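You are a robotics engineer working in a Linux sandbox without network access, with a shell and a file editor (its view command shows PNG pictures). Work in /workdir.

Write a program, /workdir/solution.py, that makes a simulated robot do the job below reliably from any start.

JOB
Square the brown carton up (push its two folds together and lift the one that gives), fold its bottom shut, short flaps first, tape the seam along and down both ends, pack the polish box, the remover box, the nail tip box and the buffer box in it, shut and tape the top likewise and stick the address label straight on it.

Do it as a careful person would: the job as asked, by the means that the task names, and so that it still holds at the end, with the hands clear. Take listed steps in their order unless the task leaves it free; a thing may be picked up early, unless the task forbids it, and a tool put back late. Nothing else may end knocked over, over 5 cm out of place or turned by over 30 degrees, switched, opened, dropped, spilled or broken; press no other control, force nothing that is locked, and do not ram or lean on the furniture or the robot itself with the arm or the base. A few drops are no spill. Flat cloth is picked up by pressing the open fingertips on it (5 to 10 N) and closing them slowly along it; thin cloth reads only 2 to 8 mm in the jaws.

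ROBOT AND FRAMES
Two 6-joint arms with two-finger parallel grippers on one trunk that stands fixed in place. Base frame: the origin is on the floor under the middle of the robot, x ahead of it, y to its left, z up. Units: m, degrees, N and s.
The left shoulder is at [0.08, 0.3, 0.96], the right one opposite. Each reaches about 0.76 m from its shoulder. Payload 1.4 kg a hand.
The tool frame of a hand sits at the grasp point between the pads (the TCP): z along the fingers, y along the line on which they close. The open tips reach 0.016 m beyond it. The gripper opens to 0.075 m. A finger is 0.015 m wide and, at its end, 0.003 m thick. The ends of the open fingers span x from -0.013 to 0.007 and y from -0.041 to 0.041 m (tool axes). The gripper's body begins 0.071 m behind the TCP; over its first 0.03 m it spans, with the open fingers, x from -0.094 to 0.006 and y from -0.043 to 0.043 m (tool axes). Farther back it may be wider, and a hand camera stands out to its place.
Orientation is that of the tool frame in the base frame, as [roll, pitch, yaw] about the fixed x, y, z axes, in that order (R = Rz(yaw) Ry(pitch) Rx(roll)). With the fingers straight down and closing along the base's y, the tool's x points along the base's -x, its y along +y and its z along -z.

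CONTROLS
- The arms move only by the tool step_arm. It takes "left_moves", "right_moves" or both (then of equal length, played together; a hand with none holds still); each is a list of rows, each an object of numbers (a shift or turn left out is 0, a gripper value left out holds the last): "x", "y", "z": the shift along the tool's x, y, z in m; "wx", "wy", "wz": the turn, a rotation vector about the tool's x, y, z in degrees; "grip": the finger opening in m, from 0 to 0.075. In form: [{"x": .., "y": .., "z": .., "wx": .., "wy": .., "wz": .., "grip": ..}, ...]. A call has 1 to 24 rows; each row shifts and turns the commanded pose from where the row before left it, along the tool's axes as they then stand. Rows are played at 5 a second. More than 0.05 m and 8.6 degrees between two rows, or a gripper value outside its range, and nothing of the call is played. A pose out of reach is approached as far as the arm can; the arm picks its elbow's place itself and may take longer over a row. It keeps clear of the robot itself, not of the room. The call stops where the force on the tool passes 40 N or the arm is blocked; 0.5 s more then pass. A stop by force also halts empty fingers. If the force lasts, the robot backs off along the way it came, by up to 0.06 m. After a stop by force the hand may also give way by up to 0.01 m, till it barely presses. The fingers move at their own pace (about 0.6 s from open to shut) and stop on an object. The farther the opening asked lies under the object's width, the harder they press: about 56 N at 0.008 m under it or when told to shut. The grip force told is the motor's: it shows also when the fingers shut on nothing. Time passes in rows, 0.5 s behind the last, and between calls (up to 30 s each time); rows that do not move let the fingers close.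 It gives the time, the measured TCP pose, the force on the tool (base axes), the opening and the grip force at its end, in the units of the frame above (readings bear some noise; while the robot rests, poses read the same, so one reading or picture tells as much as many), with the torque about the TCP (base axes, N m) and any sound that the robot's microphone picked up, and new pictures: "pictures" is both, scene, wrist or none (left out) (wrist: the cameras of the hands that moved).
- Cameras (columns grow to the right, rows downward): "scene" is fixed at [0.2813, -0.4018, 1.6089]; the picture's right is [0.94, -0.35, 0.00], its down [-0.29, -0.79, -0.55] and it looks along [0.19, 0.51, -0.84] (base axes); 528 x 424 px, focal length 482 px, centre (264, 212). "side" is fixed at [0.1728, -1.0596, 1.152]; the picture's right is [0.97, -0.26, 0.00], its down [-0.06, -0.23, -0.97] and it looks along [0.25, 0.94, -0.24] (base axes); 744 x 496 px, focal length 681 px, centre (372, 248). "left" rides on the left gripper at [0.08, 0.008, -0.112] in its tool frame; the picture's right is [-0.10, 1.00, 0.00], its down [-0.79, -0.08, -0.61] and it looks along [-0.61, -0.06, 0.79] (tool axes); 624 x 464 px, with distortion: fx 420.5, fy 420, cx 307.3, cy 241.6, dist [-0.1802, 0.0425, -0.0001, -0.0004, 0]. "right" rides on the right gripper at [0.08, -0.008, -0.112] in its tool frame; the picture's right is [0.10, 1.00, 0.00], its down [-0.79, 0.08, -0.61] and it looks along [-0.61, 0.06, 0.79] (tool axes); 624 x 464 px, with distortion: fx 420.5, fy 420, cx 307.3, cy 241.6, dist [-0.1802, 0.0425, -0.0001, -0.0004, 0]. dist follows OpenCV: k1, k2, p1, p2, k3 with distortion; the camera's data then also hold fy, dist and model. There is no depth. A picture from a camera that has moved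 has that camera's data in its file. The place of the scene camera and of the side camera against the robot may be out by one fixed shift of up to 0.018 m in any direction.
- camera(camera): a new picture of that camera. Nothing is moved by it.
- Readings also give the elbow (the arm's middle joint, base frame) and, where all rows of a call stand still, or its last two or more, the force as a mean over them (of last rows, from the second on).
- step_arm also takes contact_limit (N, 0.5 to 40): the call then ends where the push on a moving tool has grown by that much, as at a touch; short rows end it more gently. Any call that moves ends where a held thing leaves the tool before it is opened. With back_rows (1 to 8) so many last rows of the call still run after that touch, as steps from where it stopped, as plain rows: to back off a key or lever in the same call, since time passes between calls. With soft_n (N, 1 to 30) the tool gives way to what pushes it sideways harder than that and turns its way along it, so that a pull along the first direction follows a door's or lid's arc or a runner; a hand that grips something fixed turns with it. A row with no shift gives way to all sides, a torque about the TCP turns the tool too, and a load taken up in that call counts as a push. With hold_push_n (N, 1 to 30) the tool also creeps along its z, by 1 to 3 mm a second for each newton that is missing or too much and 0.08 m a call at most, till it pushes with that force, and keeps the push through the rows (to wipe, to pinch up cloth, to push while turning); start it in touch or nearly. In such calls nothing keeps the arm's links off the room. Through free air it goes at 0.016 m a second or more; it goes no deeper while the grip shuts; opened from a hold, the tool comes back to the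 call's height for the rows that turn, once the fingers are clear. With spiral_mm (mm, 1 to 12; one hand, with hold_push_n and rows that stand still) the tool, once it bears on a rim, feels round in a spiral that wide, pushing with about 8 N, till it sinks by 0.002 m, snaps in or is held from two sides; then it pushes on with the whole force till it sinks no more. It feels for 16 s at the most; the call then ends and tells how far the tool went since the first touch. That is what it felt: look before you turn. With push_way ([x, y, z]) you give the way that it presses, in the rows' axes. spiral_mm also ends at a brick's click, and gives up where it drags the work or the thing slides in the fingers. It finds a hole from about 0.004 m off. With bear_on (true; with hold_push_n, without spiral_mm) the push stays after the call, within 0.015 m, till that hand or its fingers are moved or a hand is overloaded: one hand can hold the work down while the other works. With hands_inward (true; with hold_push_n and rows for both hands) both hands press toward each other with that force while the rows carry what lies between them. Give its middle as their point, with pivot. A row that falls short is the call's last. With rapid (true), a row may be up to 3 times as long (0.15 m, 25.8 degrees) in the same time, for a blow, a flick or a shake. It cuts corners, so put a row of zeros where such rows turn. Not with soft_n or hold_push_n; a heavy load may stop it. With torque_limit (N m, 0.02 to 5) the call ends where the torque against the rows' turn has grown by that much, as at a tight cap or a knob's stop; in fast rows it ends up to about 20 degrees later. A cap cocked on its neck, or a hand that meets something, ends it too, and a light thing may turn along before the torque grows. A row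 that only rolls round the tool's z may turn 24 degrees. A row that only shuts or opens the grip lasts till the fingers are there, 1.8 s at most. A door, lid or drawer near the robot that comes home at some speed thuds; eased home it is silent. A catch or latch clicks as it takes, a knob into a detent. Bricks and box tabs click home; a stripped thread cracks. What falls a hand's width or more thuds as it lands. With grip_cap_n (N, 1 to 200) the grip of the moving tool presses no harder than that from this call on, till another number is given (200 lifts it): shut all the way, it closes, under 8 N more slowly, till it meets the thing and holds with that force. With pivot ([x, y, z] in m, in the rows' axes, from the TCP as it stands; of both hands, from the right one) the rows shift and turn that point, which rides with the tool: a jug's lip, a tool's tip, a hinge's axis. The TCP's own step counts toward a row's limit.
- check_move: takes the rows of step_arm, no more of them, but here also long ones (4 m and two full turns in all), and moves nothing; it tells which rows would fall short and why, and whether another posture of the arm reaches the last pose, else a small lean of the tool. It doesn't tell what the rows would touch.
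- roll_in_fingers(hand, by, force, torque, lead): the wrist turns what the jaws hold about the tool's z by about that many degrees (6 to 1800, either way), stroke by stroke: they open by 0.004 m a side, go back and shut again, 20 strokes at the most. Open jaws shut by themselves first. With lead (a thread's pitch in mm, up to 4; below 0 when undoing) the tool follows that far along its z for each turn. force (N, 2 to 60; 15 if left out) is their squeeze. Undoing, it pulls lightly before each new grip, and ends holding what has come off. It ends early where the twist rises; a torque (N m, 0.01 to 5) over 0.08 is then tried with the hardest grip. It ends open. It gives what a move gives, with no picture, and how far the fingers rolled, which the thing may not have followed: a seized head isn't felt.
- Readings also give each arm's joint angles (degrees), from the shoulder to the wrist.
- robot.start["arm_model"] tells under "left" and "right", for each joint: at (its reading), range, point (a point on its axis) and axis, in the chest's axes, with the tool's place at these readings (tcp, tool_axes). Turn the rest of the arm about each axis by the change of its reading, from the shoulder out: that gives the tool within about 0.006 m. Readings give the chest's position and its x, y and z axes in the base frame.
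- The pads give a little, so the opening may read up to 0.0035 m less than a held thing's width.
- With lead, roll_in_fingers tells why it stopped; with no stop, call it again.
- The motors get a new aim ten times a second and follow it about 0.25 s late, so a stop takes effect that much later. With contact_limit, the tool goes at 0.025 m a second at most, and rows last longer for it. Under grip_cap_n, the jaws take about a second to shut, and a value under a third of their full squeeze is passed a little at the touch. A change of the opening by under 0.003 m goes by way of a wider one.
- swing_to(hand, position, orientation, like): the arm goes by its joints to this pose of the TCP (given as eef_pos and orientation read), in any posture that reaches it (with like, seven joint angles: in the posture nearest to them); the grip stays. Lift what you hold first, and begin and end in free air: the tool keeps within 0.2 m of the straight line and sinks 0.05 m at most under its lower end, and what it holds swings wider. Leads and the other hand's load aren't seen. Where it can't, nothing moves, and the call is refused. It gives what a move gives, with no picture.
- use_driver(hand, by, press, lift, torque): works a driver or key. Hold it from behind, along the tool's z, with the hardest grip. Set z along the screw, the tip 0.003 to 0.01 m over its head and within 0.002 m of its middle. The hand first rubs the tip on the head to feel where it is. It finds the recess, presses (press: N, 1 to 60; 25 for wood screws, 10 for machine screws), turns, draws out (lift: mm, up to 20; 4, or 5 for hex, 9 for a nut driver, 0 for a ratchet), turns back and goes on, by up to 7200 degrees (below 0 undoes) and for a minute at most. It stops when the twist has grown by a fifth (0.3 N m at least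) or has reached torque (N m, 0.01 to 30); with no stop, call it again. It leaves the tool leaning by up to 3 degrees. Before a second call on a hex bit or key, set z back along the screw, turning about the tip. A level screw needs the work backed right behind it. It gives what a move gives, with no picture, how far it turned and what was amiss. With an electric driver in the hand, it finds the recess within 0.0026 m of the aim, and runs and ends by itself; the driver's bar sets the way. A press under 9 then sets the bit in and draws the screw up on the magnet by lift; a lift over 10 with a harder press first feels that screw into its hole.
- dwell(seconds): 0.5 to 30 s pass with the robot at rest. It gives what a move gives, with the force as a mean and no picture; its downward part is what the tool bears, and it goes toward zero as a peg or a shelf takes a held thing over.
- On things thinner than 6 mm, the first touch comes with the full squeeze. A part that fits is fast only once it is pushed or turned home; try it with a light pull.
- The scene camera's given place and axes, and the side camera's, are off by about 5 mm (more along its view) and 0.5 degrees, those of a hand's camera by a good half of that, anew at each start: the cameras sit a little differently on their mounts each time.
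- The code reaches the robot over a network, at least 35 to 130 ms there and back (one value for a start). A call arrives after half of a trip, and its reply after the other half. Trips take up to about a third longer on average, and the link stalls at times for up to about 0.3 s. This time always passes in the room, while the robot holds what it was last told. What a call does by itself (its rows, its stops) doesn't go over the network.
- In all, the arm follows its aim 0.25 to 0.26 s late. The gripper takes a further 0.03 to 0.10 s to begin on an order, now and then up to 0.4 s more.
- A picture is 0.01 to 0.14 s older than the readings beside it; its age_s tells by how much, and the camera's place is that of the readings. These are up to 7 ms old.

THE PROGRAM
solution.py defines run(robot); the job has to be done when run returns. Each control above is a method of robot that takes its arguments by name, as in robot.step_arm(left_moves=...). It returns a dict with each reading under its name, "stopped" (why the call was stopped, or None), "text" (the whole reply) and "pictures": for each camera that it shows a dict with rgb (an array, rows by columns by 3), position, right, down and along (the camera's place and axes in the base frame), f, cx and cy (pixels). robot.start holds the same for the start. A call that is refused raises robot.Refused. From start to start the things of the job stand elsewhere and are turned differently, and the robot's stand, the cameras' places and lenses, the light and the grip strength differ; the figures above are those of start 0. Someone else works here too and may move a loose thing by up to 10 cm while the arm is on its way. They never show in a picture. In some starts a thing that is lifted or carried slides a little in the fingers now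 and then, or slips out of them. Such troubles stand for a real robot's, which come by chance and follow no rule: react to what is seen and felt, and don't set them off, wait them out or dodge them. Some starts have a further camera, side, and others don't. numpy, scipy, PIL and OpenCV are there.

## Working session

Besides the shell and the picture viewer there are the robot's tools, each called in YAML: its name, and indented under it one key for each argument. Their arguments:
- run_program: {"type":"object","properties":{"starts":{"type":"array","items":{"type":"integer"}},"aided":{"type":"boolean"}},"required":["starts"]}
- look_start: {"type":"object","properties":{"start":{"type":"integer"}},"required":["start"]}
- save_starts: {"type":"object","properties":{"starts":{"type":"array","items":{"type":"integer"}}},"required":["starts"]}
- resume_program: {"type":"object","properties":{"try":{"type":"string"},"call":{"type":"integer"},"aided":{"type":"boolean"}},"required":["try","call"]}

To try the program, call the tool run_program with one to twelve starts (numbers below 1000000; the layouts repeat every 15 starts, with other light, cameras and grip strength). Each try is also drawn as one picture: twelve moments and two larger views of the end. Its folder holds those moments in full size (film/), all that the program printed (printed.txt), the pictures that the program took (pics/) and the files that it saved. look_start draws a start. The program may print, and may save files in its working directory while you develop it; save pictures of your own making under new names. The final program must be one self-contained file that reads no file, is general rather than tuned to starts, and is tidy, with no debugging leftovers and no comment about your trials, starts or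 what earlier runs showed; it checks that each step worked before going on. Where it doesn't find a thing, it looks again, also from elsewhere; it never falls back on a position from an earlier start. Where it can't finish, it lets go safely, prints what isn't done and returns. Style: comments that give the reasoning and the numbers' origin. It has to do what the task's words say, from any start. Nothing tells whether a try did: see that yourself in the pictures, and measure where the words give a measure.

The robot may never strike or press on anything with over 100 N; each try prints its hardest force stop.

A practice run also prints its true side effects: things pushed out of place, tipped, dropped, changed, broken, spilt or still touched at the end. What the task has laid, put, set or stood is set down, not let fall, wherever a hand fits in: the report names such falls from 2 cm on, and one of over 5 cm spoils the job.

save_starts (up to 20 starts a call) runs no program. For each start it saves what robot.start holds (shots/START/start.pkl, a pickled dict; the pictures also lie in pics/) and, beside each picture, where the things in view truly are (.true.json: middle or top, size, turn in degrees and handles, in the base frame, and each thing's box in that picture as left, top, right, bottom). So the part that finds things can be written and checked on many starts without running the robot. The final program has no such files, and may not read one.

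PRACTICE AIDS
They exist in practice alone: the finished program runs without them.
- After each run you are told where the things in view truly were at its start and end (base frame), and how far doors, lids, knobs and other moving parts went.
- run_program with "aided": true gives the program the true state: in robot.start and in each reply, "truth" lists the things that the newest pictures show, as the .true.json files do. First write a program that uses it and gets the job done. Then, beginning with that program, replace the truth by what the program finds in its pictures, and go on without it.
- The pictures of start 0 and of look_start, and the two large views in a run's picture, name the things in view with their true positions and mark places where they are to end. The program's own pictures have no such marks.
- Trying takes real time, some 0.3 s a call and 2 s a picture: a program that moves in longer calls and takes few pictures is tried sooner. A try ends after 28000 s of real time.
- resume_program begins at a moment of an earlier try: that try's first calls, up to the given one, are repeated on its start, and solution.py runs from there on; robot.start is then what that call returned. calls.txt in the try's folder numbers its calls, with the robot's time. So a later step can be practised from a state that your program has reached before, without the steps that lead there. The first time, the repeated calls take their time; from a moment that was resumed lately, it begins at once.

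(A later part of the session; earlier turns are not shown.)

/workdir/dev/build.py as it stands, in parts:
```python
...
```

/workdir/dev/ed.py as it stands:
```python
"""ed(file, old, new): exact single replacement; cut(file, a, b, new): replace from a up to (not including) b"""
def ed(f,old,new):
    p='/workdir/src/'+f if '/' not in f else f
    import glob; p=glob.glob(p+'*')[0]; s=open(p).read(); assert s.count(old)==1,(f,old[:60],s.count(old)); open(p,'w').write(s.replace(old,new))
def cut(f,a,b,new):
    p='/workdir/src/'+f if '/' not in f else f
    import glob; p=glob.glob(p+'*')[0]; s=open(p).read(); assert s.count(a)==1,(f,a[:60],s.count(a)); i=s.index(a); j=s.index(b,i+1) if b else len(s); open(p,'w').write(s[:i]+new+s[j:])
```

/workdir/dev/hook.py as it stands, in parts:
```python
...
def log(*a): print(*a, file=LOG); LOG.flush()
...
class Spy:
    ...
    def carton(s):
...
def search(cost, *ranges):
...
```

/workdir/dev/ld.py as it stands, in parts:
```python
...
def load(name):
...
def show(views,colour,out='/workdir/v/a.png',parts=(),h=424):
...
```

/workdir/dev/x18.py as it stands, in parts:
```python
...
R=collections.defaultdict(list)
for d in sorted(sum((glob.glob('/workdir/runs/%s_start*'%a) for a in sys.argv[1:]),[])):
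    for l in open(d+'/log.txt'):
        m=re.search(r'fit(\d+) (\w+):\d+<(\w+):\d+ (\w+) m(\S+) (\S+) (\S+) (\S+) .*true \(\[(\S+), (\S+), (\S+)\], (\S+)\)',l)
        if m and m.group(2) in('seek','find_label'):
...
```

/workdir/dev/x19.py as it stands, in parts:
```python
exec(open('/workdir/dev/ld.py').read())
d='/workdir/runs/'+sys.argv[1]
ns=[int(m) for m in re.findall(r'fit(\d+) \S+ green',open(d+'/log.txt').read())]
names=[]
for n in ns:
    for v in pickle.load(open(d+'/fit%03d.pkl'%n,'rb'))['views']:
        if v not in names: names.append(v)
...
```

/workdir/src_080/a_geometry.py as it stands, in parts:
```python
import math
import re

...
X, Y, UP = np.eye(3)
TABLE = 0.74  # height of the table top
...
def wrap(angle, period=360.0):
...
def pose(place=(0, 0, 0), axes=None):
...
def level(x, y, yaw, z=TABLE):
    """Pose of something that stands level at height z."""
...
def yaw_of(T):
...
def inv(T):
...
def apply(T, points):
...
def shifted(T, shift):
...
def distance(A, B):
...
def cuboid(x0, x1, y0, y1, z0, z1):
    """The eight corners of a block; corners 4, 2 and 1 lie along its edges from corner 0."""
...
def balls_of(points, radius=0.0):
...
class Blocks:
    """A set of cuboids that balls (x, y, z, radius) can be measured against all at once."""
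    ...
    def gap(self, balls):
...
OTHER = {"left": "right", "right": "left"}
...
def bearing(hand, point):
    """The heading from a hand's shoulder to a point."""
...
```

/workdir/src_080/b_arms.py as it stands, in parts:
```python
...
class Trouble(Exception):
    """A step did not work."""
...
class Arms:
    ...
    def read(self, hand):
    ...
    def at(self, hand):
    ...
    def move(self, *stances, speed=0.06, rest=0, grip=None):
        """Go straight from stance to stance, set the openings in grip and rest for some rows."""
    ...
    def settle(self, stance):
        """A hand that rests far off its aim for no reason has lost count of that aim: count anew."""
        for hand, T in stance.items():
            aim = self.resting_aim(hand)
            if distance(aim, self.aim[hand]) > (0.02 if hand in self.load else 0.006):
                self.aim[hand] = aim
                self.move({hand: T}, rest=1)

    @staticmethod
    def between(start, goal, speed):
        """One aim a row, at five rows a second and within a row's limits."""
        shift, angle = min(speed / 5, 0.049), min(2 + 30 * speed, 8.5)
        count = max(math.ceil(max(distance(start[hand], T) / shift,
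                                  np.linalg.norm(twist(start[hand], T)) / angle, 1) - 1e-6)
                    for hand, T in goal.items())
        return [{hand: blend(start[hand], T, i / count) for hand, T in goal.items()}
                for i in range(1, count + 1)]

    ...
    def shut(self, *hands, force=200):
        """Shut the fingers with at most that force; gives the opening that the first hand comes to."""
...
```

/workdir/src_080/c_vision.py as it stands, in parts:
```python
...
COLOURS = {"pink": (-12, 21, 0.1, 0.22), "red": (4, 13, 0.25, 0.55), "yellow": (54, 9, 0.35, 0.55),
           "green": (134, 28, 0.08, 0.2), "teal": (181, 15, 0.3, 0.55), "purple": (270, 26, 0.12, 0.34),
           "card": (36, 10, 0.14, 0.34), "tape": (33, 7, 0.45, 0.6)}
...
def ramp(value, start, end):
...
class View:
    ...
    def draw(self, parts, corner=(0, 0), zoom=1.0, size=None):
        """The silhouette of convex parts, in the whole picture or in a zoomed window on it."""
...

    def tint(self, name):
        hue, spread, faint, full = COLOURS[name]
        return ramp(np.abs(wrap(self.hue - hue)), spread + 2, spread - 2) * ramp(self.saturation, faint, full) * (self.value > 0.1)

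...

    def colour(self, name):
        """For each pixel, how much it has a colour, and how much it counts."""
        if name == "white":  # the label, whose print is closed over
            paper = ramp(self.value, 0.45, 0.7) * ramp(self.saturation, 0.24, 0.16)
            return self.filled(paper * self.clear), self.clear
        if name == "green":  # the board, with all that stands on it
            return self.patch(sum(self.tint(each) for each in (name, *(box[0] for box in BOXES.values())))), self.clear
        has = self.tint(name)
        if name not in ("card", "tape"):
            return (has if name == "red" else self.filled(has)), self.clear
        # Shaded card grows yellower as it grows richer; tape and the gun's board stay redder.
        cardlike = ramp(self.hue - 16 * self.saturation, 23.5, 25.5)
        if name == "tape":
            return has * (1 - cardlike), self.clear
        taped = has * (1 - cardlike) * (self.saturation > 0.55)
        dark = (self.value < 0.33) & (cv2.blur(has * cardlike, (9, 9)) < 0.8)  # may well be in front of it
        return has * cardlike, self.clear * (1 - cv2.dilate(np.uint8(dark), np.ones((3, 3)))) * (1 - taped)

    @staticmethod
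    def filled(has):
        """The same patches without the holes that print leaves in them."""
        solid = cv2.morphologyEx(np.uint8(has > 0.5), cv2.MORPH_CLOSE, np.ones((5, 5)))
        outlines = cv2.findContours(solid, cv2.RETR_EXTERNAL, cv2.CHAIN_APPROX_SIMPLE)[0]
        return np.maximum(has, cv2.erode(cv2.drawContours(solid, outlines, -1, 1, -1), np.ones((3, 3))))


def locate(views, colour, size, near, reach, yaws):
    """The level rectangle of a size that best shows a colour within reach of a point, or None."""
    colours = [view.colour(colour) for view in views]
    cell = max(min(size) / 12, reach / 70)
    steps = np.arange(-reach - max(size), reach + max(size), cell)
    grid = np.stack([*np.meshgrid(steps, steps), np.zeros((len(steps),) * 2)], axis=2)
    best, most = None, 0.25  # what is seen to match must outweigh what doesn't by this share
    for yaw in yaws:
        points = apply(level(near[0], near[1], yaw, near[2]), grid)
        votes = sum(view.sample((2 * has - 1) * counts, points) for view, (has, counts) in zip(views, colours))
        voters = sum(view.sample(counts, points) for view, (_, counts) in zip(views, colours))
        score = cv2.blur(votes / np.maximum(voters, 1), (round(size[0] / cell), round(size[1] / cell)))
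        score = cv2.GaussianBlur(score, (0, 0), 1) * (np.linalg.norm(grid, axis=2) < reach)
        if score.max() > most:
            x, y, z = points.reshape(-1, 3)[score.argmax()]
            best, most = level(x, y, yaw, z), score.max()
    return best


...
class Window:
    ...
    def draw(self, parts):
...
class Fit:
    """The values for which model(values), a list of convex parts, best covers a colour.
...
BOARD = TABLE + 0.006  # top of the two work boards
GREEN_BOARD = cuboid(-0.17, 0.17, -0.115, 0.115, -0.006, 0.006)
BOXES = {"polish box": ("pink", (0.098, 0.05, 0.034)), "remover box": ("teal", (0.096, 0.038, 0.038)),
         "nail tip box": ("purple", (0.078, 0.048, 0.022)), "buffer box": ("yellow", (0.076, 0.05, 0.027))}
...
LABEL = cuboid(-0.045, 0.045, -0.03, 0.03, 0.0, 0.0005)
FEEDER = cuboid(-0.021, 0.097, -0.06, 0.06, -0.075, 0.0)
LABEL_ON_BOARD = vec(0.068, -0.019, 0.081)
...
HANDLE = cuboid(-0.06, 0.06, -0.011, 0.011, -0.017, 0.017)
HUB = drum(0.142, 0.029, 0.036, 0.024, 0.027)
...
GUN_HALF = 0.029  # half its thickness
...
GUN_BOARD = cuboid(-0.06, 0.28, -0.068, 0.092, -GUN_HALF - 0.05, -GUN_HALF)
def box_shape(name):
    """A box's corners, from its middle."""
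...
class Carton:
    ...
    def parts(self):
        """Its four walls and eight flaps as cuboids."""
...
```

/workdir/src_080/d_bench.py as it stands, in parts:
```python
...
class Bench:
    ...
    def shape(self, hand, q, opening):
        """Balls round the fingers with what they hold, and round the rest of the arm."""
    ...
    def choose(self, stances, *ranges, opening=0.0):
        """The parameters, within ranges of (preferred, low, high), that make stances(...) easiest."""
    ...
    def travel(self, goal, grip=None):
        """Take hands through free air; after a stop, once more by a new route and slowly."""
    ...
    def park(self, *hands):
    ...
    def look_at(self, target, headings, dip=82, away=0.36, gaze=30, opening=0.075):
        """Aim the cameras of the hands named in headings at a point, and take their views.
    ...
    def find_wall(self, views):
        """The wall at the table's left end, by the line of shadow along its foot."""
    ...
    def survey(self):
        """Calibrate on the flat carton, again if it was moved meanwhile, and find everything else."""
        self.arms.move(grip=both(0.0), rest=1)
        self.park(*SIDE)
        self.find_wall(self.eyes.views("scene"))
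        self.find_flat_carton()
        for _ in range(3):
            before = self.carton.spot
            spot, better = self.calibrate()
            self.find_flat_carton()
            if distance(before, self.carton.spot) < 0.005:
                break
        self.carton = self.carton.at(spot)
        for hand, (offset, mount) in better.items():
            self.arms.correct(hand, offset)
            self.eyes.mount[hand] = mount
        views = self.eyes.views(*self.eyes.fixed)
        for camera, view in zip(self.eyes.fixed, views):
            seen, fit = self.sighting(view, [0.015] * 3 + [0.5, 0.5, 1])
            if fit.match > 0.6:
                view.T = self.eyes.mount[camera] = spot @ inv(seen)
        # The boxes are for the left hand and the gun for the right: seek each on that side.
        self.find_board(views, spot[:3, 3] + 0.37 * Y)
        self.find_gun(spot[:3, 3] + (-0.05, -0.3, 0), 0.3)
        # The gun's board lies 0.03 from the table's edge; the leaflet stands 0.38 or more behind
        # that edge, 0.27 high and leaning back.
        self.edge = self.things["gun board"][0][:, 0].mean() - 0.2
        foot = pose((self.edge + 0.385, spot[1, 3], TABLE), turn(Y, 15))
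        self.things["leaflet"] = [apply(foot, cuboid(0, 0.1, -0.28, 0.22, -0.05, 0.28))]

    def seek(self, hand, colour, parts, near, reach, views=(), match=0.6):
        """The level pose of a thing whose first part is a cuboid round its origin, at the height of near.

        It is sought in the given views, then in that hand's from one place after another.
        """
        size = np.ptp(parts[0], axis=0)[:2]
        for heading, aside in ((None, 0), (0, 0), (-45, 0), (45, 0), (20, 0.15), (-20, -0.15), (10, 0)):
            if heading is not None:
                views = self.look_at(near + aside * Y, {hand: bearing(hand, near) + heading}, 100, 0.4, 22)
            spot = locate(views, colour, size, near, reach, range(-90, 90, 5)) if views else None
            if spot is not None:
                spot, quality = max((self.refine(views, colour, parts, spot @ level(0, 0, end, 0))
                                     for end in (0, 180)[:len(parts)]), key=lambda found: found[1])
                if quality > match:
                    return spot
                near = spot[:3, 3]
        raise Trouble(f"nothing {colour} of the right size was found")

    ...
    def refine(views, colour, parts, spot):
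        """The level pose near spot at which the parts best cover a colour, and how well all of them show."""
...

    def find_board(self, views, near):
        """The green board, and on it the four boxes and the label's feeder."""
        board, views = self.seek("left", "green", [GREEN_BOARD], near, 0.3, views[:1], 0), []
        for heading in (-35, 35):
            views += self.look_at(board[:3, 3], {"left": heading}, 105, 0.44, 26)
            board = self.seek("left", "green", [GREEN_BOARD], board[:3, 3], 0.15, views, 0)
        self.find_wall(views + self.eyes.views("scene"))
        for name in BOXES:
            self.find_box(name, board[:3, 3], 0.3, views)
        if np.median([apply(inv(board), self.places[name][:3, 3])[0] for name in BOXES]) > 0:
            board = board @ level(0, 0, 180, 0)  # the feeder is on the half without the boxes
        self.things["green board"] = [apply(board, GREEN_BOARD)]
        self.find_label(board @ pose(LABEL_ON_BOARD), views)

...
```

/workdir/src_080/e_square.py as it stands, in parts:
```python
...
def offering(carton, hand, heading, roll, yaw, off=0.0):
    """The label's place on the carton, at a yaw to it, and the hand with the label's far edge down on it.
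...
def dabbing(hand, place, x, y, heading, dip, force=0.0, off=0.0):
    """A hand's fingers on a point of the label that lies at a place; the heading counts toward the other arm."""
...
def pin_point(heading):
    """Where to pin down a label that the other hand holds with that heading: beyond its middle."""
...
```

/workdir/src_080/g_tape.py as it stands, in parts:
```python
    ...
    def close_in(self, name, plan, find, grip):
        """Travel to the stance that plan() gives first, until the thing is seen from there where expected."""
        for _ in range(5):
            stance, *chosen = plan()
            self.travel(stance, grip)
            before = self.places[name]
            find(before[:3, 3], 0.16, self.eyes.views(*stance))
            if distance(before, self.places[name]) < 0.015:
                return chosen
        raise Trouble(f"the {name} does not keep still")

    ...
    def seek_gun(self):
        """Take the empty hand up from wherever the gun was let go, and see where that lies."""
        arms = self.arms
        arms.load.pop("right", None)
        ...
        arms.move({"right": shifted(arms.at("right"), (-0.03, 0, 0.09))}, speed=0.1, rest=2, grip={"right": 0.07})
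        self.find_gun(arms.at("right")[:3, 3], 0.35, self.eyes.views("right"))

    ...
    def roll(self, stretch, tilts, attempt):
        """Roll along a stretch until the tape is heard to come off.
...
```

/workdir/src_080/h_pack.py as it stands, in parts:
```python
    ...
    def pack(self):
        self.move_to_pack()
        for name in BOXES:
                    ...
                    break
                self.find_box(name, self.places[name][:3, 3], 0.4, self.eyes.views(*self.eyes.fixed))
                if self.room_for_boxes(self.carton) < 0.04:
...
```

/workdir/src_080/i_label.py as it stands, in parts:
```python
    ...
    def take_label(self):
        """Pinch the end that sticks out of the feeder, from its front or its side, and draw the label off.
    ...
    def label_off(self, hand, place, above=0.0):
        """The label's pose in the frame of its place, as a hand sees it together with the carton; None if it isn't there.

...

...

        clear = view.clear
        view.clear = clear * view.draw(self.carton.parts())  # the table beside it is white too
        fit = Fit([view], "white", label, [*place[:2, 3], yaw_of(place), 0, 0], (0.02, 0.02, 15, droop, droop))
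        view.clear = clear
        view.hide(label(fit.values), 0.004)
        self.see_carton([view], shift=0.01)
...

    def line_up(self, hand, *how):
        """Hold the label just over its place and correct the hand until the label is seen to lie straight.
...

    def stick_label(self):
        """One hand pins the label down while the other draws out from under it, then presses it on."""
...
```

View /workdir/v/a.png

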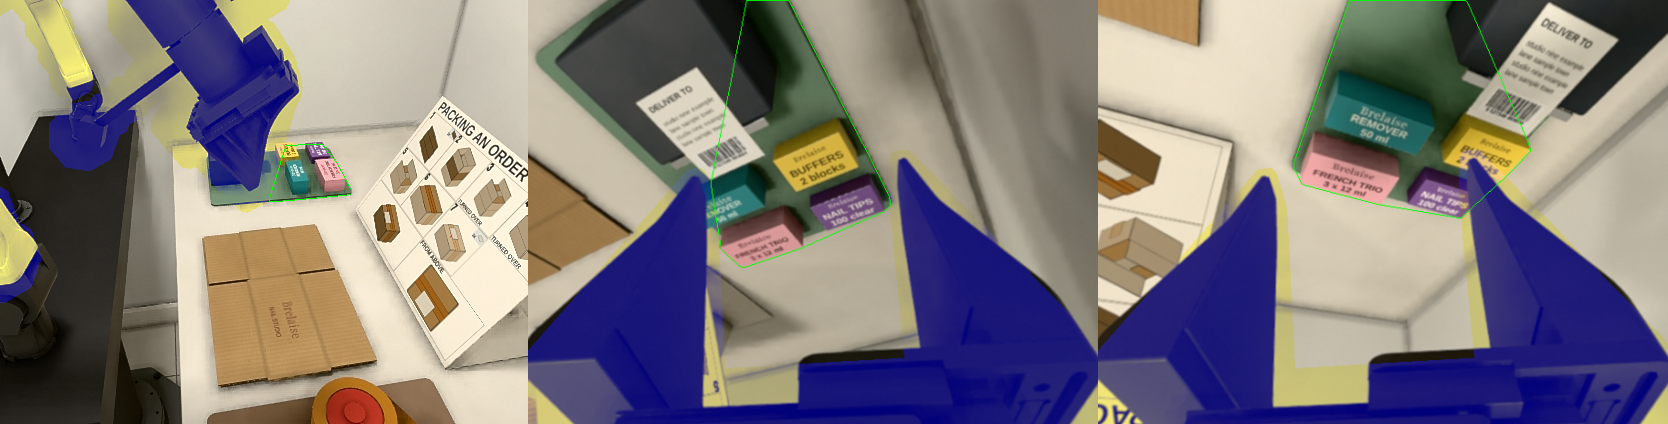

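```bash
cd /workdir; head -30 src/a_geometry.py; cat > /tmp/e1.py <<'E'
exec(open('/workdir/dev/ed.py').read())
cut('c_','    def tint(self, name):','    def colour(self, name):','''    def within(self, mask):
        """The same view with only these pixels counting."""
        view = copy.copy(self)
        view.clear = self.clear * mask
        return view

    def tint(self, name):
        hue, spread, faint, full = COLOURS[name]
        return (ramp(np.abs(wrap(self.hue - hue)), spread + 2, spread - 2) * ramp(self.saturation, faint, full)
                * (self.value > (0.16 if name == "teal" else 0.1)))  # the feeder's black is bluish

    def patch(self, has, link=0):
        """The convex hull of the largest cluster of pixels; it also hangs together by the pixels in link."""
        solid, joined = (cv2.morphologyEx(np.uint8(image * self.clear > 0.5), cv2.MORPH_OPEN, np.ones((2, 2)))
                         for image in (has, has + link))
        _, clusters = cv2.connectedComponents(cv2.dilate(joined, np.ones((9, 9))))
        points = cv2.findNonZero(solid * (clusters == np.bincount(clusters.ravel(), solid.ravel()).argmax()))
        return 0 * has if points is None else cv2.fillConvexPoly(0 * has, cv2.convexHull(points), 1)

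''')
ed('c_','''            return self.patch(sum(self.tint(each) for each in (name, *(box[0] for box in BOXES.values())))), self.clear
''','''            has = sum(self.tint(each) for each in (name, *(box[0] for box in BOXES.values())))
            return self.patch(has, self.value < 0.25), self.clear
''')
ed('a_','import math\n','import copy\nimport math\n')
cut('d_','    def seek(self, hand','    @staticmethod\n    def refine','''    def seek(self, hand, colour, parts, guess, reach, views=(), match=0.86):
        """The level pose, within reach of a guess, of a thing whose first part is a cuboid round its origin.

        It is sought in the given views, then in that hand's from one place after another, asking ever less.
        """
        size, near = np.ptp(parts[0], axis=0)[:2], guess[:3, 3]
        for attempt, (heading, aside) in enumerate(((0, 0), (0, 0), (-45, 0), (45, 0), (20, 0.15), (-20, -0.15), (10, 0))):
            if attempt:
                views = self.look_at(near + aside * Y, {hand: bearing(hand, near) + heading}, 100, 0.4, 22)
            near = guess[:3, 3]
            rough = locate(views, colour, size, near, reach + 0.02 * attempt, range(-90, 90, 5)) if views else None
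            if rough is not None:
                found = [self.refine(views, colour, parts, start)
                         for start in (guess, rough, rough @ level(0, 0, 180, 0))[:len(parts) + 1]]
                spot, quality = max(found, key=lambda each: each[1] + 0.03 * (distance(each[0], guess) < 0.01))
                if quality > match - 0.05 * attempt:
                    return spot
                if quality > 0.3:
                    near = spot[:3, 3]
        raise Trouble(f"nothing {colour} of the right size was found")

''')
cut('d_','    def find_board(self',None,'''    def find_board(self, views, guess):
        """The green board, and on it the four boxes and the label's feeder."""
        board, views = self.seek("left", "green", [GREEN_BOARD], guess, 0.3, views[:1], 0), []
        for heading in (-35, 35, 0, -50, 50):
            views = views[-1:] + self.look_at(board[:3, 3], {"left": heading}, 105, 0.44, 26)
            board = self.seek("left", "green", [GREEN_BOARD], board, 0.2, views, 0)
            if len(views) < 2:
                continue
            self.things["green board"] = [apply(board, GREEN_BOARD)]
            self.find_wall(views + self.eyes.views("scene"))
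            for name in BOXES:
                self.find_box(name, board, 0.3, views)
            if np.median([apply(inv(board), self.places[name][:3, 3])[0] for name in BOXES]) > 0:
                board = board @ level(0, 0, 180, 0)  # the feeder is on the half without the boxes
            if self.find_label(board @ pose(LABEL_ON_BOARD), views):
                return
        raise Trouble("the label was not found")

    def find_box(self, name, guess, reach, views=(), hand="left"):
        colour, (_, _, height) = BOXES[name]
        floor = BOARD if Blocks(self.things["green board"]).gap(balls_of([(*guess[:2, 3], TABLE)])) < 0 else TABLE
        self.places[name] = self.seek(hand, colour, [box_shape(name)], levelled(guess, floor + height / 2), reach, views)
        self.things[name] = [apply(self.places[name], box_shape(name))]

    def find_label(self, guess, views):
        """Seek the label round a pose; tells whether it was seen."""
        # Only the board and the dark feeder set it off; the table is white too.
        views = [view.within(view.patch(view.colour("green")[0] + (view.value < 0.25))) for view in views]
        rough = locate(views, "white", np.ptp(LABEL, axis=0)[:2], guess[:3, 3], 0.12, yaw_of(guess) + np.arange(-40, 41, 5))
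        label, match = self.refine(views, "white", [LABEL], guess if rough is None else rough)
        if match > 0.6:
            self.places["label"], self.things["feeder"] = label, [apply(label, FEEDER)]
        return match > 0.6

    def find_gun(self, guess, reach, views=()):
        """By its red parts: the handle and the hub of the roll."""
        gun = self.places["gun"] = self.seek("right", "red", [HANDLE, HUB], levelled(guess, BOARD + GUN_HALF), reach, views)
        self.things.setdefault("gun board", [apply(gun, GUN_BOARD)])
        self.things["gun"] = [apply(gun, part) for part in (
            HANDLE, cuboid(0.09, 0.194, -0.023, 0.081, -GUN_HALF, GUN_HALF),
            cuboid(0.19, 0.25, -0.045, 0.03, -GUN_HALF, GUN_HALF))]
''')
ed('d_','''        self.find_board(views, spot[:3, 3] + 0.37 * Y)
        self.find_gun(spot[:3, 3] + (-0.05, -0.3, 0), 0.3)''','''        self.find_board(views, shifted(spot, 0.37 * Y))
        self.find_gun(shifted(spot, (-0.05, -0.3, 0)), 0.3)''')
ed('g_','''            find(before[:3, 3], 0.16, self.eyes.views(*stance))
            if distance(before, self.places[name]) < 0.015:
                return chosen''','''            find(before, 0.16, self.eyes.views(*stance))
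            if distance(before, self.places[name]) < 0.015:
                self.travel(stance, grip)  # it may have taken a look from elsewhere
                return chosen''')
ed('g_','''self.find_gun(arms.at("right")[:3, 3], 0.35, self.eyes.views("right"))''','''self.find_gun(pose(arms.at("right")[:3, 3], self.places["gun"][:3, :3]), 0.35, self.eyes.views("right"))''')
ed('h_','self.find_box(name, self.places[name][:3, 3], 0.4','self.find_box(name, self.places[name], 0.4')
ed('i_','''        clear = view.clear
        view.clear = clear * view.draw(self.carton.parts())  # the table beside it is white too
        fit = Fit([view], "white", label, [*place[:2, 3], yaw_of(place), 0, 0], (0.02, 0.02, 15, droop, droop))
        view.clear = clear
''','''        on_card = view.within(view.draw(self.carton.parts()))  # the table beside it is white too
        fit = Fit([on_card], "white", label, [*place[:2, 3], yaw_of(place), 0, 0], (0.02, 0.02, 15, droop, droop))
''')
cut('i_','    def stick_label(self):',None,'''    def press_label(self, down, hand, heading, *how):
        """One hand pins the label down while the other draws out from under it, then presses it on.

        Gives what label_off then sees.
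        """
        arms, other = self.arms, OTHER[hand]
        place, point = offering(self.carton, hand, heading, *how)[0], pin_point(heading)
        way = self.choose(lambda *way: [down | dabbing(other, place, *point, *way)], (70, -10, 140), (50, 35, 100), opening=0.02)

        def dab(x, y, force=0.0, off=0.0):
            return dabbing(other, place, x, y, *way, force, off)

        self.travel(dab(*point, off=0.035), {other: 0.02})  # a little apart, so that the label can't swivel
        arms.move(down, speed=0.02, rest=2)
        arms.move(dab(*point, off=0.002), dab(*point, 2, -0.002), speed=0.03, rest=1)
        arms.move(grip={hand: 0.006}, rest=3)
        arms.move(dab(*point, 5, -0.006), rest=1)  # the height is unsure by some millimetres, and the lid gives
        arms.move({hand: down[hand] @ pose(-0.04 * UP)}, speed=0.02)
        arms.shut(hand)  # on the label, should that have stuck to the finger
        self.park(hand)
        for x, y in ((0, 0), (-0.032, -0.008), (-0.032, 0.008), (0.032, 0.008), (0.032, -0.008)):
            arms.move({other: shifted(arms.at(other), 0.012 * UP)}, dab(x, y, off=0.012), dab(x, y), dab(x, y, 10, -0.004),
                      speed=0.04, rest=2)
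        arms.move({other: shifted(arms.at(other), 0.04 * UP)})
        return self.label_off(other, place)

    def stick_label(self):
        how = None
        for _ in range(5):
            how = how or self.take_label()
            down = self.line_up(*how)
            off = self.press_label(down, *how) if down else None
            if down and off is None:  # it is still in the fingers
                continue
            del self.arms.load[how[0]]
            if down and abs(yaw_of(off)) > 5:
                raise Trouble("the label is not straight")
            if down:
                return
            how = None
        raise Trouble("the label is not on the carton")
''')
E
python3 /tmp/e1.py; grep -n "def level" -B2 -A8 src/a_geometry.py; grep -n "def yaw_of" -A4 src/a_geometry.py; grep -n "seek\|find_box\|find_gun\|find_label" dev/harness.py dev/d*.py dev/build.py 2>/dev/null | head -20
```

```text
import math
import re

import cv2
import numpy as np
from scipy.optimize import least_squares, minimize
from scipy.spatial.transform import Rotation

# ---------------------------------------------------------------------------------------------
# Geometry. Lengths are in m, angles in degrees, forces in N; a pose is a 4 x 4 matrix.
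# ---------------------------------------------------------------------------------------------

X, Y, UP = np.eye(3)
TABLE = 0.74  # height of the table top


def vec(*values):
    return np.array(values, float)


def unit(v):
    return np.asarray(v, float) / np.linalg.norm(v)


def sin(angle):
    return math.sin(math.radians(angle))


def cos(angle):
    return math.cos(math.radians(angle))
55-
56-
57:def level(x, y, yaw, z=TABLE):
58-    """Pose of something that stands level at height z."""
59-    return pose((x, y, z), turn(UP, yaw))
60-
61-
62-def yaw_of(T):
63-    return atan(T[1, 0], T[0, 0])
64-
65-
62:def yaw_of(T):
63-    return atan(T[1, 0], T[0, 0])
64-
65-
66-def inv(T):
dev/dry.py:26:    def find_box(s,*a,**k): pass
dev/dry.py:27:    def find_gun(s,*a,**k): pass
```

```bash
cd /workdir; cat > /tmp/e2.py <<'E'
exec(open('/workdir/dev/ed.py').read())
ed('a_','''def inv(T):''','''def levelled(T, z):
    return level(*T[:2, 3], yaw_of(T), z)


def inv(T):''')
cut('i_','    def stick_label(self):',None,'''    def lay_label(self, hand, *how):
        """Lay the held label on, again if it stays on the finger. Gives how it lies; None if the fingers are empty."""
        for _ in range(3):
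            down = self.line_up(hand, *how)
            off = self.press_label(down, hand, *how) if down else None
            if off is not None or not down:
                del self.arms.load[hand]
                return off
        raise Trouble("the label sticks to the finger")

    def stick_label(self):
        for _ in range(3):
            off = self.lay_label(*self.take_label())
            if off is not None:
                break
        if off is None or abs(yaw_of(off)) > 5:
            raise Trouble("the label is not seen straight on the carton")
''')
E
python3 /tmp/e2.py
cat > dev/x20.py <<'E'
"""replay seek's first look on saved views with the new code"""
exec(open('/workdir/dev/ld.py').read())
import collections
R=collections.defaultdict(list)
class Stop(Exception): pass
class B(Bench):
    def __init__(s): s.q=[]
    def look_at(s,*a,**k): raise Stop
    def refine(s,*a):
        r=Bench.refine(*a); s.q.append(r); return r
col={v[0]:k for k,v in BOXES.items()}
for d in sorted(sum((glob.glob('/workdir/runs/%s_start*'%a) for a in sys.argv[1:]),[])):
    last={}
    for l in open(d+'/log.txt'):
        m=re.search(r'fit(\d+) (\w+):\d+<(\w+):\d+ (\w+) m(\S+) (\S+) (\S+) (\S+) .*true \(\[(\S+), (\S+), (\S+)\], (\S+)\)',l)
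        if m and m.group(2)=='seek' and m.group(4) in col:
            ma,x,y,w,tx,ty,tz,tw=map(float,m.groups()[4:]); c=m.group(4); name=col[c]
            f=pickle.load(open(d+'/fit%03d.pkl'%int(m.group(1)),'rb')); vs=[load(d+'/'+v) for v in f['views']]
            z=(BOARD if abs(tz-BOARD-BOXES[name][1][2]/2)<abs(tz-TABLE-BOXES[name][1][2]/2) or tz>BOARD+BOXES[name][1][2]*.75 and abs(tz-BOARD-BOXES[name][1][2])<.003 else TABLE)+BOXES[name][1][2]/2
            guess=last.get(c,level(tx+.05,ty-.06,tw+50,z)); guess=levelled(guess,z)
            if distance(guess,level(tx,ty,0,z))>.12: guess=level(tx+.003,ty,tw+2,z)
            b=B()
            try: spot=b.seek('left',c,[box_shape(name)],guess,.16,vs); q=[r[1] for r in b.q if r[0] is spot][0]
            except Stop: spot=None; q=max([r[1] for r in b.q],default=-1)
            last[c]=level(tx+.002,ty-.002,tw+1,z)
            R[c].append((ma,1000*np.hypot(x-tx,y-ty),q,np.nan if spot is None else 1000*np.hypot(*(spot[:2,3]-(tx,ty))),d[14:].replace('_start','/')+':'+m.group(1)))
for c,r in R.items():
    a=np.array([x[:4] for x in r]); print(c,len(r),'old m',np.percentile(a[:,0],(10,50)).round(2),'err',np.percentile(a[:,1],(50,90)).round(1),'new',np.percentile(a[:,2],(10,50)).round(2),np.nanpercentile(a[:,3],(50,90,100)).round(1),'again',np.isnan(a[:,3]).sum())
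    print('   ',' '.join('%s(m%.2f %.0f -> m%.2f %.0f)'%(x[4],*x[:4]) for x in r if not x[3]<9))
E
time python3 dev/x20.py 080
```

```text
pink 48 old m [0.82 1.  ] err [2.9 7.3] new [0.83 1.  ] [2.7 4.8 9.8] again 7
    080/30:65(m1.00 1 -> m0.85 nan) 080/30:68(m0.95 18 -> m0.99 10) 080/32:72(m0.63 21 -> m0.62 nan) 080/33:65(m0.74 10 -> m0.71 nan) 080/36:32(m0.75 6 -> m0.75 nan) 080/39:32(m0.75 1 -> m0.75 nan) 080/41:32(m0.83 8 -> m0.84 nan) 080/44:32(m0.81 2 -> m0.81 nan)
teal 87 old m [0.51 0.95] err [ 5.1 40.9] new [0.59 0.95] [3.9 6.1 8.8] again 30
    080/35:115(m0.42 10 -> m0.53 nan) 080/35:118(m0.78 91 -> m0.37 nan) 080/41:79(m0.77 36 -> m0.66 nan) 080/41:81(m0.77 40 -> m0.66 nan) 080/41:82(m0.66 4 -> m-1.00 nan) 080/41:83(m0.78 40 -> m0.66 nan) 080/41:87(m0.76 38 -> m0.64 nan) 080/41:89(m0.77 39 -> m0.65 nan) 080/41:91(m0.76 37 -> m0.65 nan) 080/41:95(m0.74 42 -> m0.64 nan) 080/41:97(m0.77 37 -> m0.65 nan) 080/41:98(m0.67 3 -> m-1.00 nan) 080/41:99(m0.78 40 -> m0.66 nan) 080/41:103(m0.76 37 -> m0.65 nan) 080/41:105(m0.76 39 -> m0.65 nan) 080/41:107(m0.76 39 -> m0.65 nan) 080/41:111(m0.75 42 -> m0.64 nan) 080/41:113(m0.75 40 -> m0.65 nan) 080/41:114(m0.67 2 -> m-1.00 nan) 080/41:115(m0.77 44 -> m0.66 nan) 080/42:33(m0.81 3 -> m0.81 nan) 080/43:70(m0.25 223 -> m0.79 nan) 080/43:72(m0.49 14 -> m0.57 nan) 080/43:75(m0.31 227 -> m0.25 nan) 080/43:77(m0.50 15 -> m0.58 nan) 080/43:80(m0.36 210 -> m0.27 nan) 080/43:82(m0.47 16 -> m0.59 nan) 080/43:85(m0.29 231 -> m0.78 nan) 080/43:87(m0.48 16 -> m0.60 nan) 080/43:90(m0.51 72 -> m0.78 nan)
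purple 39 old m [0.9 1. ] err [2.  5.6] new [0.9 1. ] [ 2.3  4.7 34.8] again 3
    080/31:34(m0.83 4 -> m0.83 nan) 080/31:83(m0.94 35 -> m0.95 35) 080/36:34(m0.80 10 -> m0.80 nan) 080/39:34(m0.80 1 -> m0.80 nan)
yellow 35 old m [0.88 0.99] err [2.2 4.6] new [0.88 0.99] [2.2 3.9 9.1] again 1
    080/37:104(m1.00 9 -> m1.00 9) 080/41:35(m0.85 5 -> m0.85 nan)
real	0m39.887s
user	0m39.951s
sys	0m0.890s
```

```bash
cd /workdir; cat > dev/x21.py <<'E'
exec(open('/workdir/dev/ld.py').read())
ims=[]
for a in sys.argv[2:]:
    s,n=a.split(':'); d='/workdir/runs/%s_start%s'%(sys.argv[1],s)
    f=pickle.load(open(d+'/fit%03d.pkl'%int(n),'rb')); l=[l for l in open(d+'/log.txt') if 'fit%s '%n in l][0]; print(l.strip()[:150],f['views'])
    show([load(d+'/'+f['views'][0])],l.split()[2],h=300); ims.append(cv2.imread('/workdir/v/a.png'))
w=max(i.shape[1] for i in ims); ims=[np.pad(i,((0,0),(0,w-i.shape[1]),(0,0))) for i in ims]; ims+=[0*ims[0]]*(-len(ims)%4)
cv2.imwrite('/workdir/v/a.png',np.vstack([np.hstack(ims[i:i+4]) for i in range(0,len(ims),4)]))
E
python3 dev/x21.py 080 41:79 41:82 43:70 43:72 43:75 31:83 32:72 35:118
```

```text
fit79 seek:1079<find_box:1116 teal m0.77 0.544 0.215 87.3 0.0s true ([0.542, 0.179, 0.765], 88.0) ['view342_left.pkl']
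fit82 seek:1079<find_box:1116 teal m0.66 0.545 0.177 -89.3 0.0s true ([0.542, 0.179, 0.765], 88.0) ['view350_left.pkl']
fit70 seek:1079<find_box:1116 teal m0.25 0.617 0.055 -50.4 0.0s true ([0.46, 0.213, 0.765], -84.0) ['view278_left.pkl']
fit72 seek:1079<find_box:1116 teal m0.49 0.456 0.200 -69.7 0.0s true ([0.46, 0.213, 0.765], -84.0) ['view296_scene.pkl', 'view297_side.pkl']
fit75 seek:1079<find_box:1116 teal m0.31 0.616 0.048 -54.3 0.0s true ([0.46, 0.213, 0.765], -84.0) ['view306_left.pkl']
fit83 seek:1079<find_box:1116 purple m0.94 0.477 0.319 -3.3 0.0s true ([0.512, 0.316, 0.757], 176.0) ['view359_left.pkl']
fit72 seek:1079<find_box:1116 pink m0.63 0.415 0.028 58.6 0.0s true ([0.435, 0.022, 0.757], 175.0) ['view274_scene.pkl', 'view275_side.pkl']
fit118 seek:1079<find_box:1116 teal m0.78 0.301 0.055 -17.5 0.0s true ([0.39, 0.034, 0.759], -10.0) ['view438_left.pkl']
```

View /workdir/v/a.png

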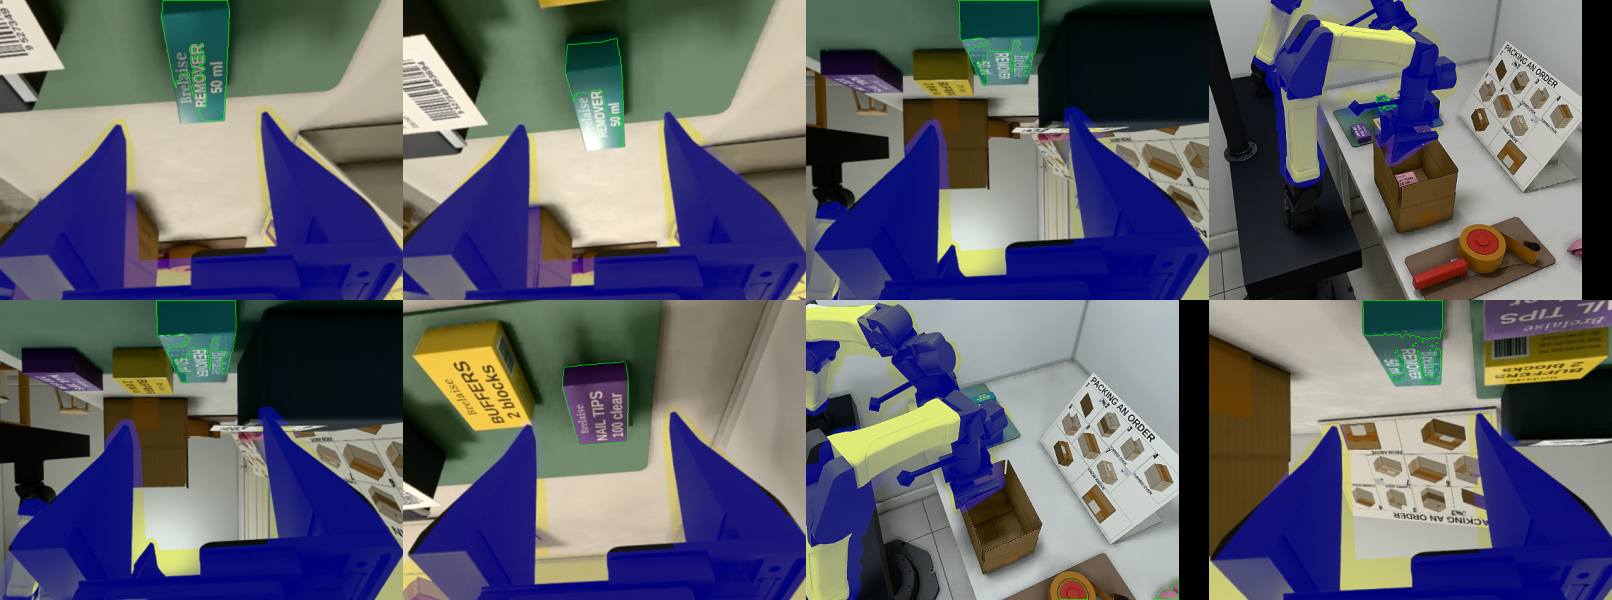

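```bash
cd /workdir; cat > /tmp/e3.py <<'E'
exec(open('/workdir/dev/ed.py').read())
ed('c_','''            return (has if name == "red" else self.filled(has)), self.clear''','''            return (has if name == "red" else self.filled(has, cv2.convexHull)), self.clear''')
cut('c_','    def filled(has):','\n\ndef locate','''    def filled(has, shape=np.asarray):
        """The same patches without the holes that print and glare leave in them."""
        solid = cv2.morphologyEx(np.uint8(has > 0.5), cv2.MORPH_CLOSE, np.ones((5, 5)))
        for outline in cv2.findContours(solid, cv2.RETR_EXTERNAL, cv2.CHAIN_APPROX_SIMPLE)[0]:
            cv2.fillPoly(solid, [shape(outline)], 1)
        return np.maximum(has, cv2.erode(solid, np.ones((3, 3))))
''')
cut('d_','''            near = guess[:3, 3]
            rough =''','''        raise Trouble(f"nothing {colour}''','''            near = guess[:3, 3]
            rough = locate(views, colour, size, near, reach + 0.02 * attempt, range(-90, 90, 5))
            starts = [guess] + [rough @ level(0, 0, end, 0) for end in (0, 180)[:len(parts)] if rough is not None]
            spot, quality = max((self.refine(views, colour, parts, start) for start in starts),
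                                key=lambda found: found[1] + 0.03 * (distance(found[0], guess) < 0.01))
            if quality > match - 0.05 * attempt:
                return spot
            if quality > 0.3:
                near = spot[:3, 3]
''')
ed('d_','guess, reach, views=(), match=0.86','guess, reach, views, match=0.86')
ed('d_','guess, reach, views=(), hand="left"','guess, reach, views, hand="left"')
ed('d_','def find_gun(self, guess, reach, views=()):','def find_gun(self, guess, reach, views):')
ed('d_','0.3, views[:1], 0), []','0.3, views[:1], 0.2), []')
ed('d_','board, 0.2, views, 0)','board, 0.2, views, 0.2)')
E
python3 /tmp/e3.py; sed -i 's/^R=collections.defaultdict(list)$/R=collections.defaultdict(list); import os; exec(os.environ.get("SET",""))/' dev/x20.py
(python3 dev/x20.py 080 > /tmp/a.txt &  SET='COLOURS["teal"]=(181,15,.2,.42)' python3 dev/x20.py 080 > /tmp/b.txt; wait); cut -c1-900 /tmp/a.txt; grep -A1 ^teal /tmp/b.txt | cut -c1-1200
```

```text
pink 48 old m [0.82 1.  ] err [2.9 7.3] new [0.85 1.  ] [2.7 4.8 9.7] again 7
    080/30:65(m1.00 1 -> m0.85 nan) 080/30:68(m0.95 18 -> m0.99 10) 080/32:72(m0.63 21 -> m0.60 nan) 080/33:65(m0.74 10 -> m0.80 nan) 080/36:32(m0.75 6 -> m0.79 nan) 080/39:32(m0.75 1 -> m0.85 nan) 080/41:32(m0.83 8 -> m0.84 nan) 080/44:32(m0.81 2 -> m0.83 nan)
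teal 87 old m [0.51 0.95] err [ 5.1 40.9] new [0.67 0.99] [3.9 5.7 8.8] again 26
    080/35:115(m0.42 10 -> m0.64 nan) 080/35:118(m0.78 91 -> m0.59 nan) 080/41:81(m0.77 40 -> m0.69 nan) 080/41:82(m0.66 4 -> m0.69 nan) 080/41:83(m0.78 40 -> m0.67 nan) 080/41:87(m0.76 38 -> m0.70 nan) 080/41:89(m0.77 39 -> m0.68 nan) 080/41:91(m0.76 37 -> m0.69 nan) 080/41:95(m0.74 42 -> m0.67 nan) 080/41:97(m0.77 37 -> m0.69 nan) 080/41:98(m0.67 3 -> m0.70 nan) 080/41:99(m0.78 40 -> m0.68 nan) 080/41:103(m0.76 37 -> m0.70 nan) 080/41:105(m0.76 39 -> m0.70 nan) 080/41:107(m0.76 39 -> m0.69 nan) 080/41:111(m0.75 42 -> m0.68 nan) 080/41:113(m0.75 40 -> m0.68 nan) 080/41:114(m0.67 2 -> m0.70 nan) 080/41:115(m0.77 44 -> m0.66 nan) 080/43:70(m0.25 223 -> m0.85 nan) 080/43:72(m0.49 14 -> m0.57 nan) 080/43:77(m0.50 15 -> m0.59 nan) 080/43:82(m0.47 16 -> m0.60 nan) 080/43:85(m0.29 231 -> m0.84 nan) 080/43:87(m0.48 16 -> m0.61 nan) 080/43:90(m0.51 72 -> m0.86 nan)
purple 39 old m [0.9 1. ] err [2.  5.6] new [0.94 1.  ] [ 2.5  4.7 35. ] again 2
    080/31:83(m0.94 35 -> m0.95 35) 080/36:34(m0.80 10 -> m0.85 nan) 080/39:34(m0.80 1 -> m0.83 nan)
yellow 35 old m [0.88 0.99] err [2.2 4.6] new [0.94 1.  ] [2.2 3.9 9.1] again 2
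    080/36:35(m0.91 8 -> m0.34 nan) 080/37:104(m1.00 9 -> m1.00 9) 080/41:35(m0.85 5 -> m0.86 nan)
teal 87 old m [0.51 0.95] err [ 5.1 40.9] new [0.81 1.  ] [3.8 5.2 8.7] again 10
    080/35:115(m0.42 10 -> m0.71 nan) 080/41:82(m0.66 4 -> m0.81 nan) 080/41:83(m0.78 40 -> m0.80 nan) 080/41:98(m0.67 3 -> m0.80 nan) 080/41:99(m0.78 40 -> m0.79 nan) 080/41:114(m0.67 2 -> m0.81 nan) 080/43:72(m0.49 14 -> m0.61 nan) 080/43:77(m0.50 15 -> m0.62 nan) 080/43:82(m0.47 16 -> m0.65 nan) 080/43:87(m0.48 16 -> m0.64 nan)
```

```bash
cd /workdir; (SET='COLOURS["teal"]=(181,15,.14,.34)' python3 dev/x20.py 080 > /tmp/a.txt &  SET='COLOURS["teal"]=(181,15,.2,.42)' python3 dev/x20.py 076 > /tmp/b.txt; wait); grep -A1 ^teal /tmp/a.txt | cut -c1-900; cut -c1-700 /tmp/b.txt; python3 - <<'E'
exec(open('/workdir/dev/ld.py').read())
d='/workdir/runs/080_start36'; f=pickle.load(open(d+'/fit035.pkl','rb')); show([load(d+'/'+v) for v in f['views']],'yellow',h=360)
E
```

```text
teal 87 old m [0.51 0.95] err [ 5.1 40.9] new [0.92 1.  ] [3.2 5.1 8.6] again 9
    080/35:115(m0.42 10 -> m0.73 nan) 080/41:82(m0.66 4 -> m0.83 nan) 080/41:98(m0.67 3 -> m0.83 nan) 080/41:99(m0.78 40 -> m0.85 nan) 080/41:114(m0.67 2 -> m0.84 nan) 080/43:72(m0.49 14 -> m0.65 nan) 080/43:77(m0.50 15 -> m0.64 nan) 080/43:82(m0.47 16 -> m0.66 nan) 080/43:87(m0.48 16 -> m0.67 nan)
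pink 35 old m [0.87 1.  ] err [3.2 4.7] new [0.95 1.  ] [2.8 3.9 6.4] again 3
    076/18:65(m0.69 3 -> m0.81 nan) 076/21:32(m0.75 7 -> m0.78 nan) 076/21:68(m0.65 31 -> m0.66 nan)
teal 34 old m [0.84 0.96] err [3.4 7.5] new [0.95 1.  ] [2.9 4.9 7.1] again 1
    076/19:73(m1.00 4 -> m0.85 nan)
purple 38 old m [0.91 1.  ] err [2.2 4.5] new [0.93 1.  ] [2.  3.9 5.3] again 2
    076/17:78(m0.33 22 -> m0.45 nan) 076/21:34(m0.80 9 -> m0.85 nan)
yellow 35 old m [0.88 0.99] err [2.2 4.4] new [0.94 1.  ] [ 2.3  3.9 11.9] again 1
    076/21:35(m0.91 8 -> m0.35 nan) 076/29:86(m0.74 19 -> m1.00 12)
```

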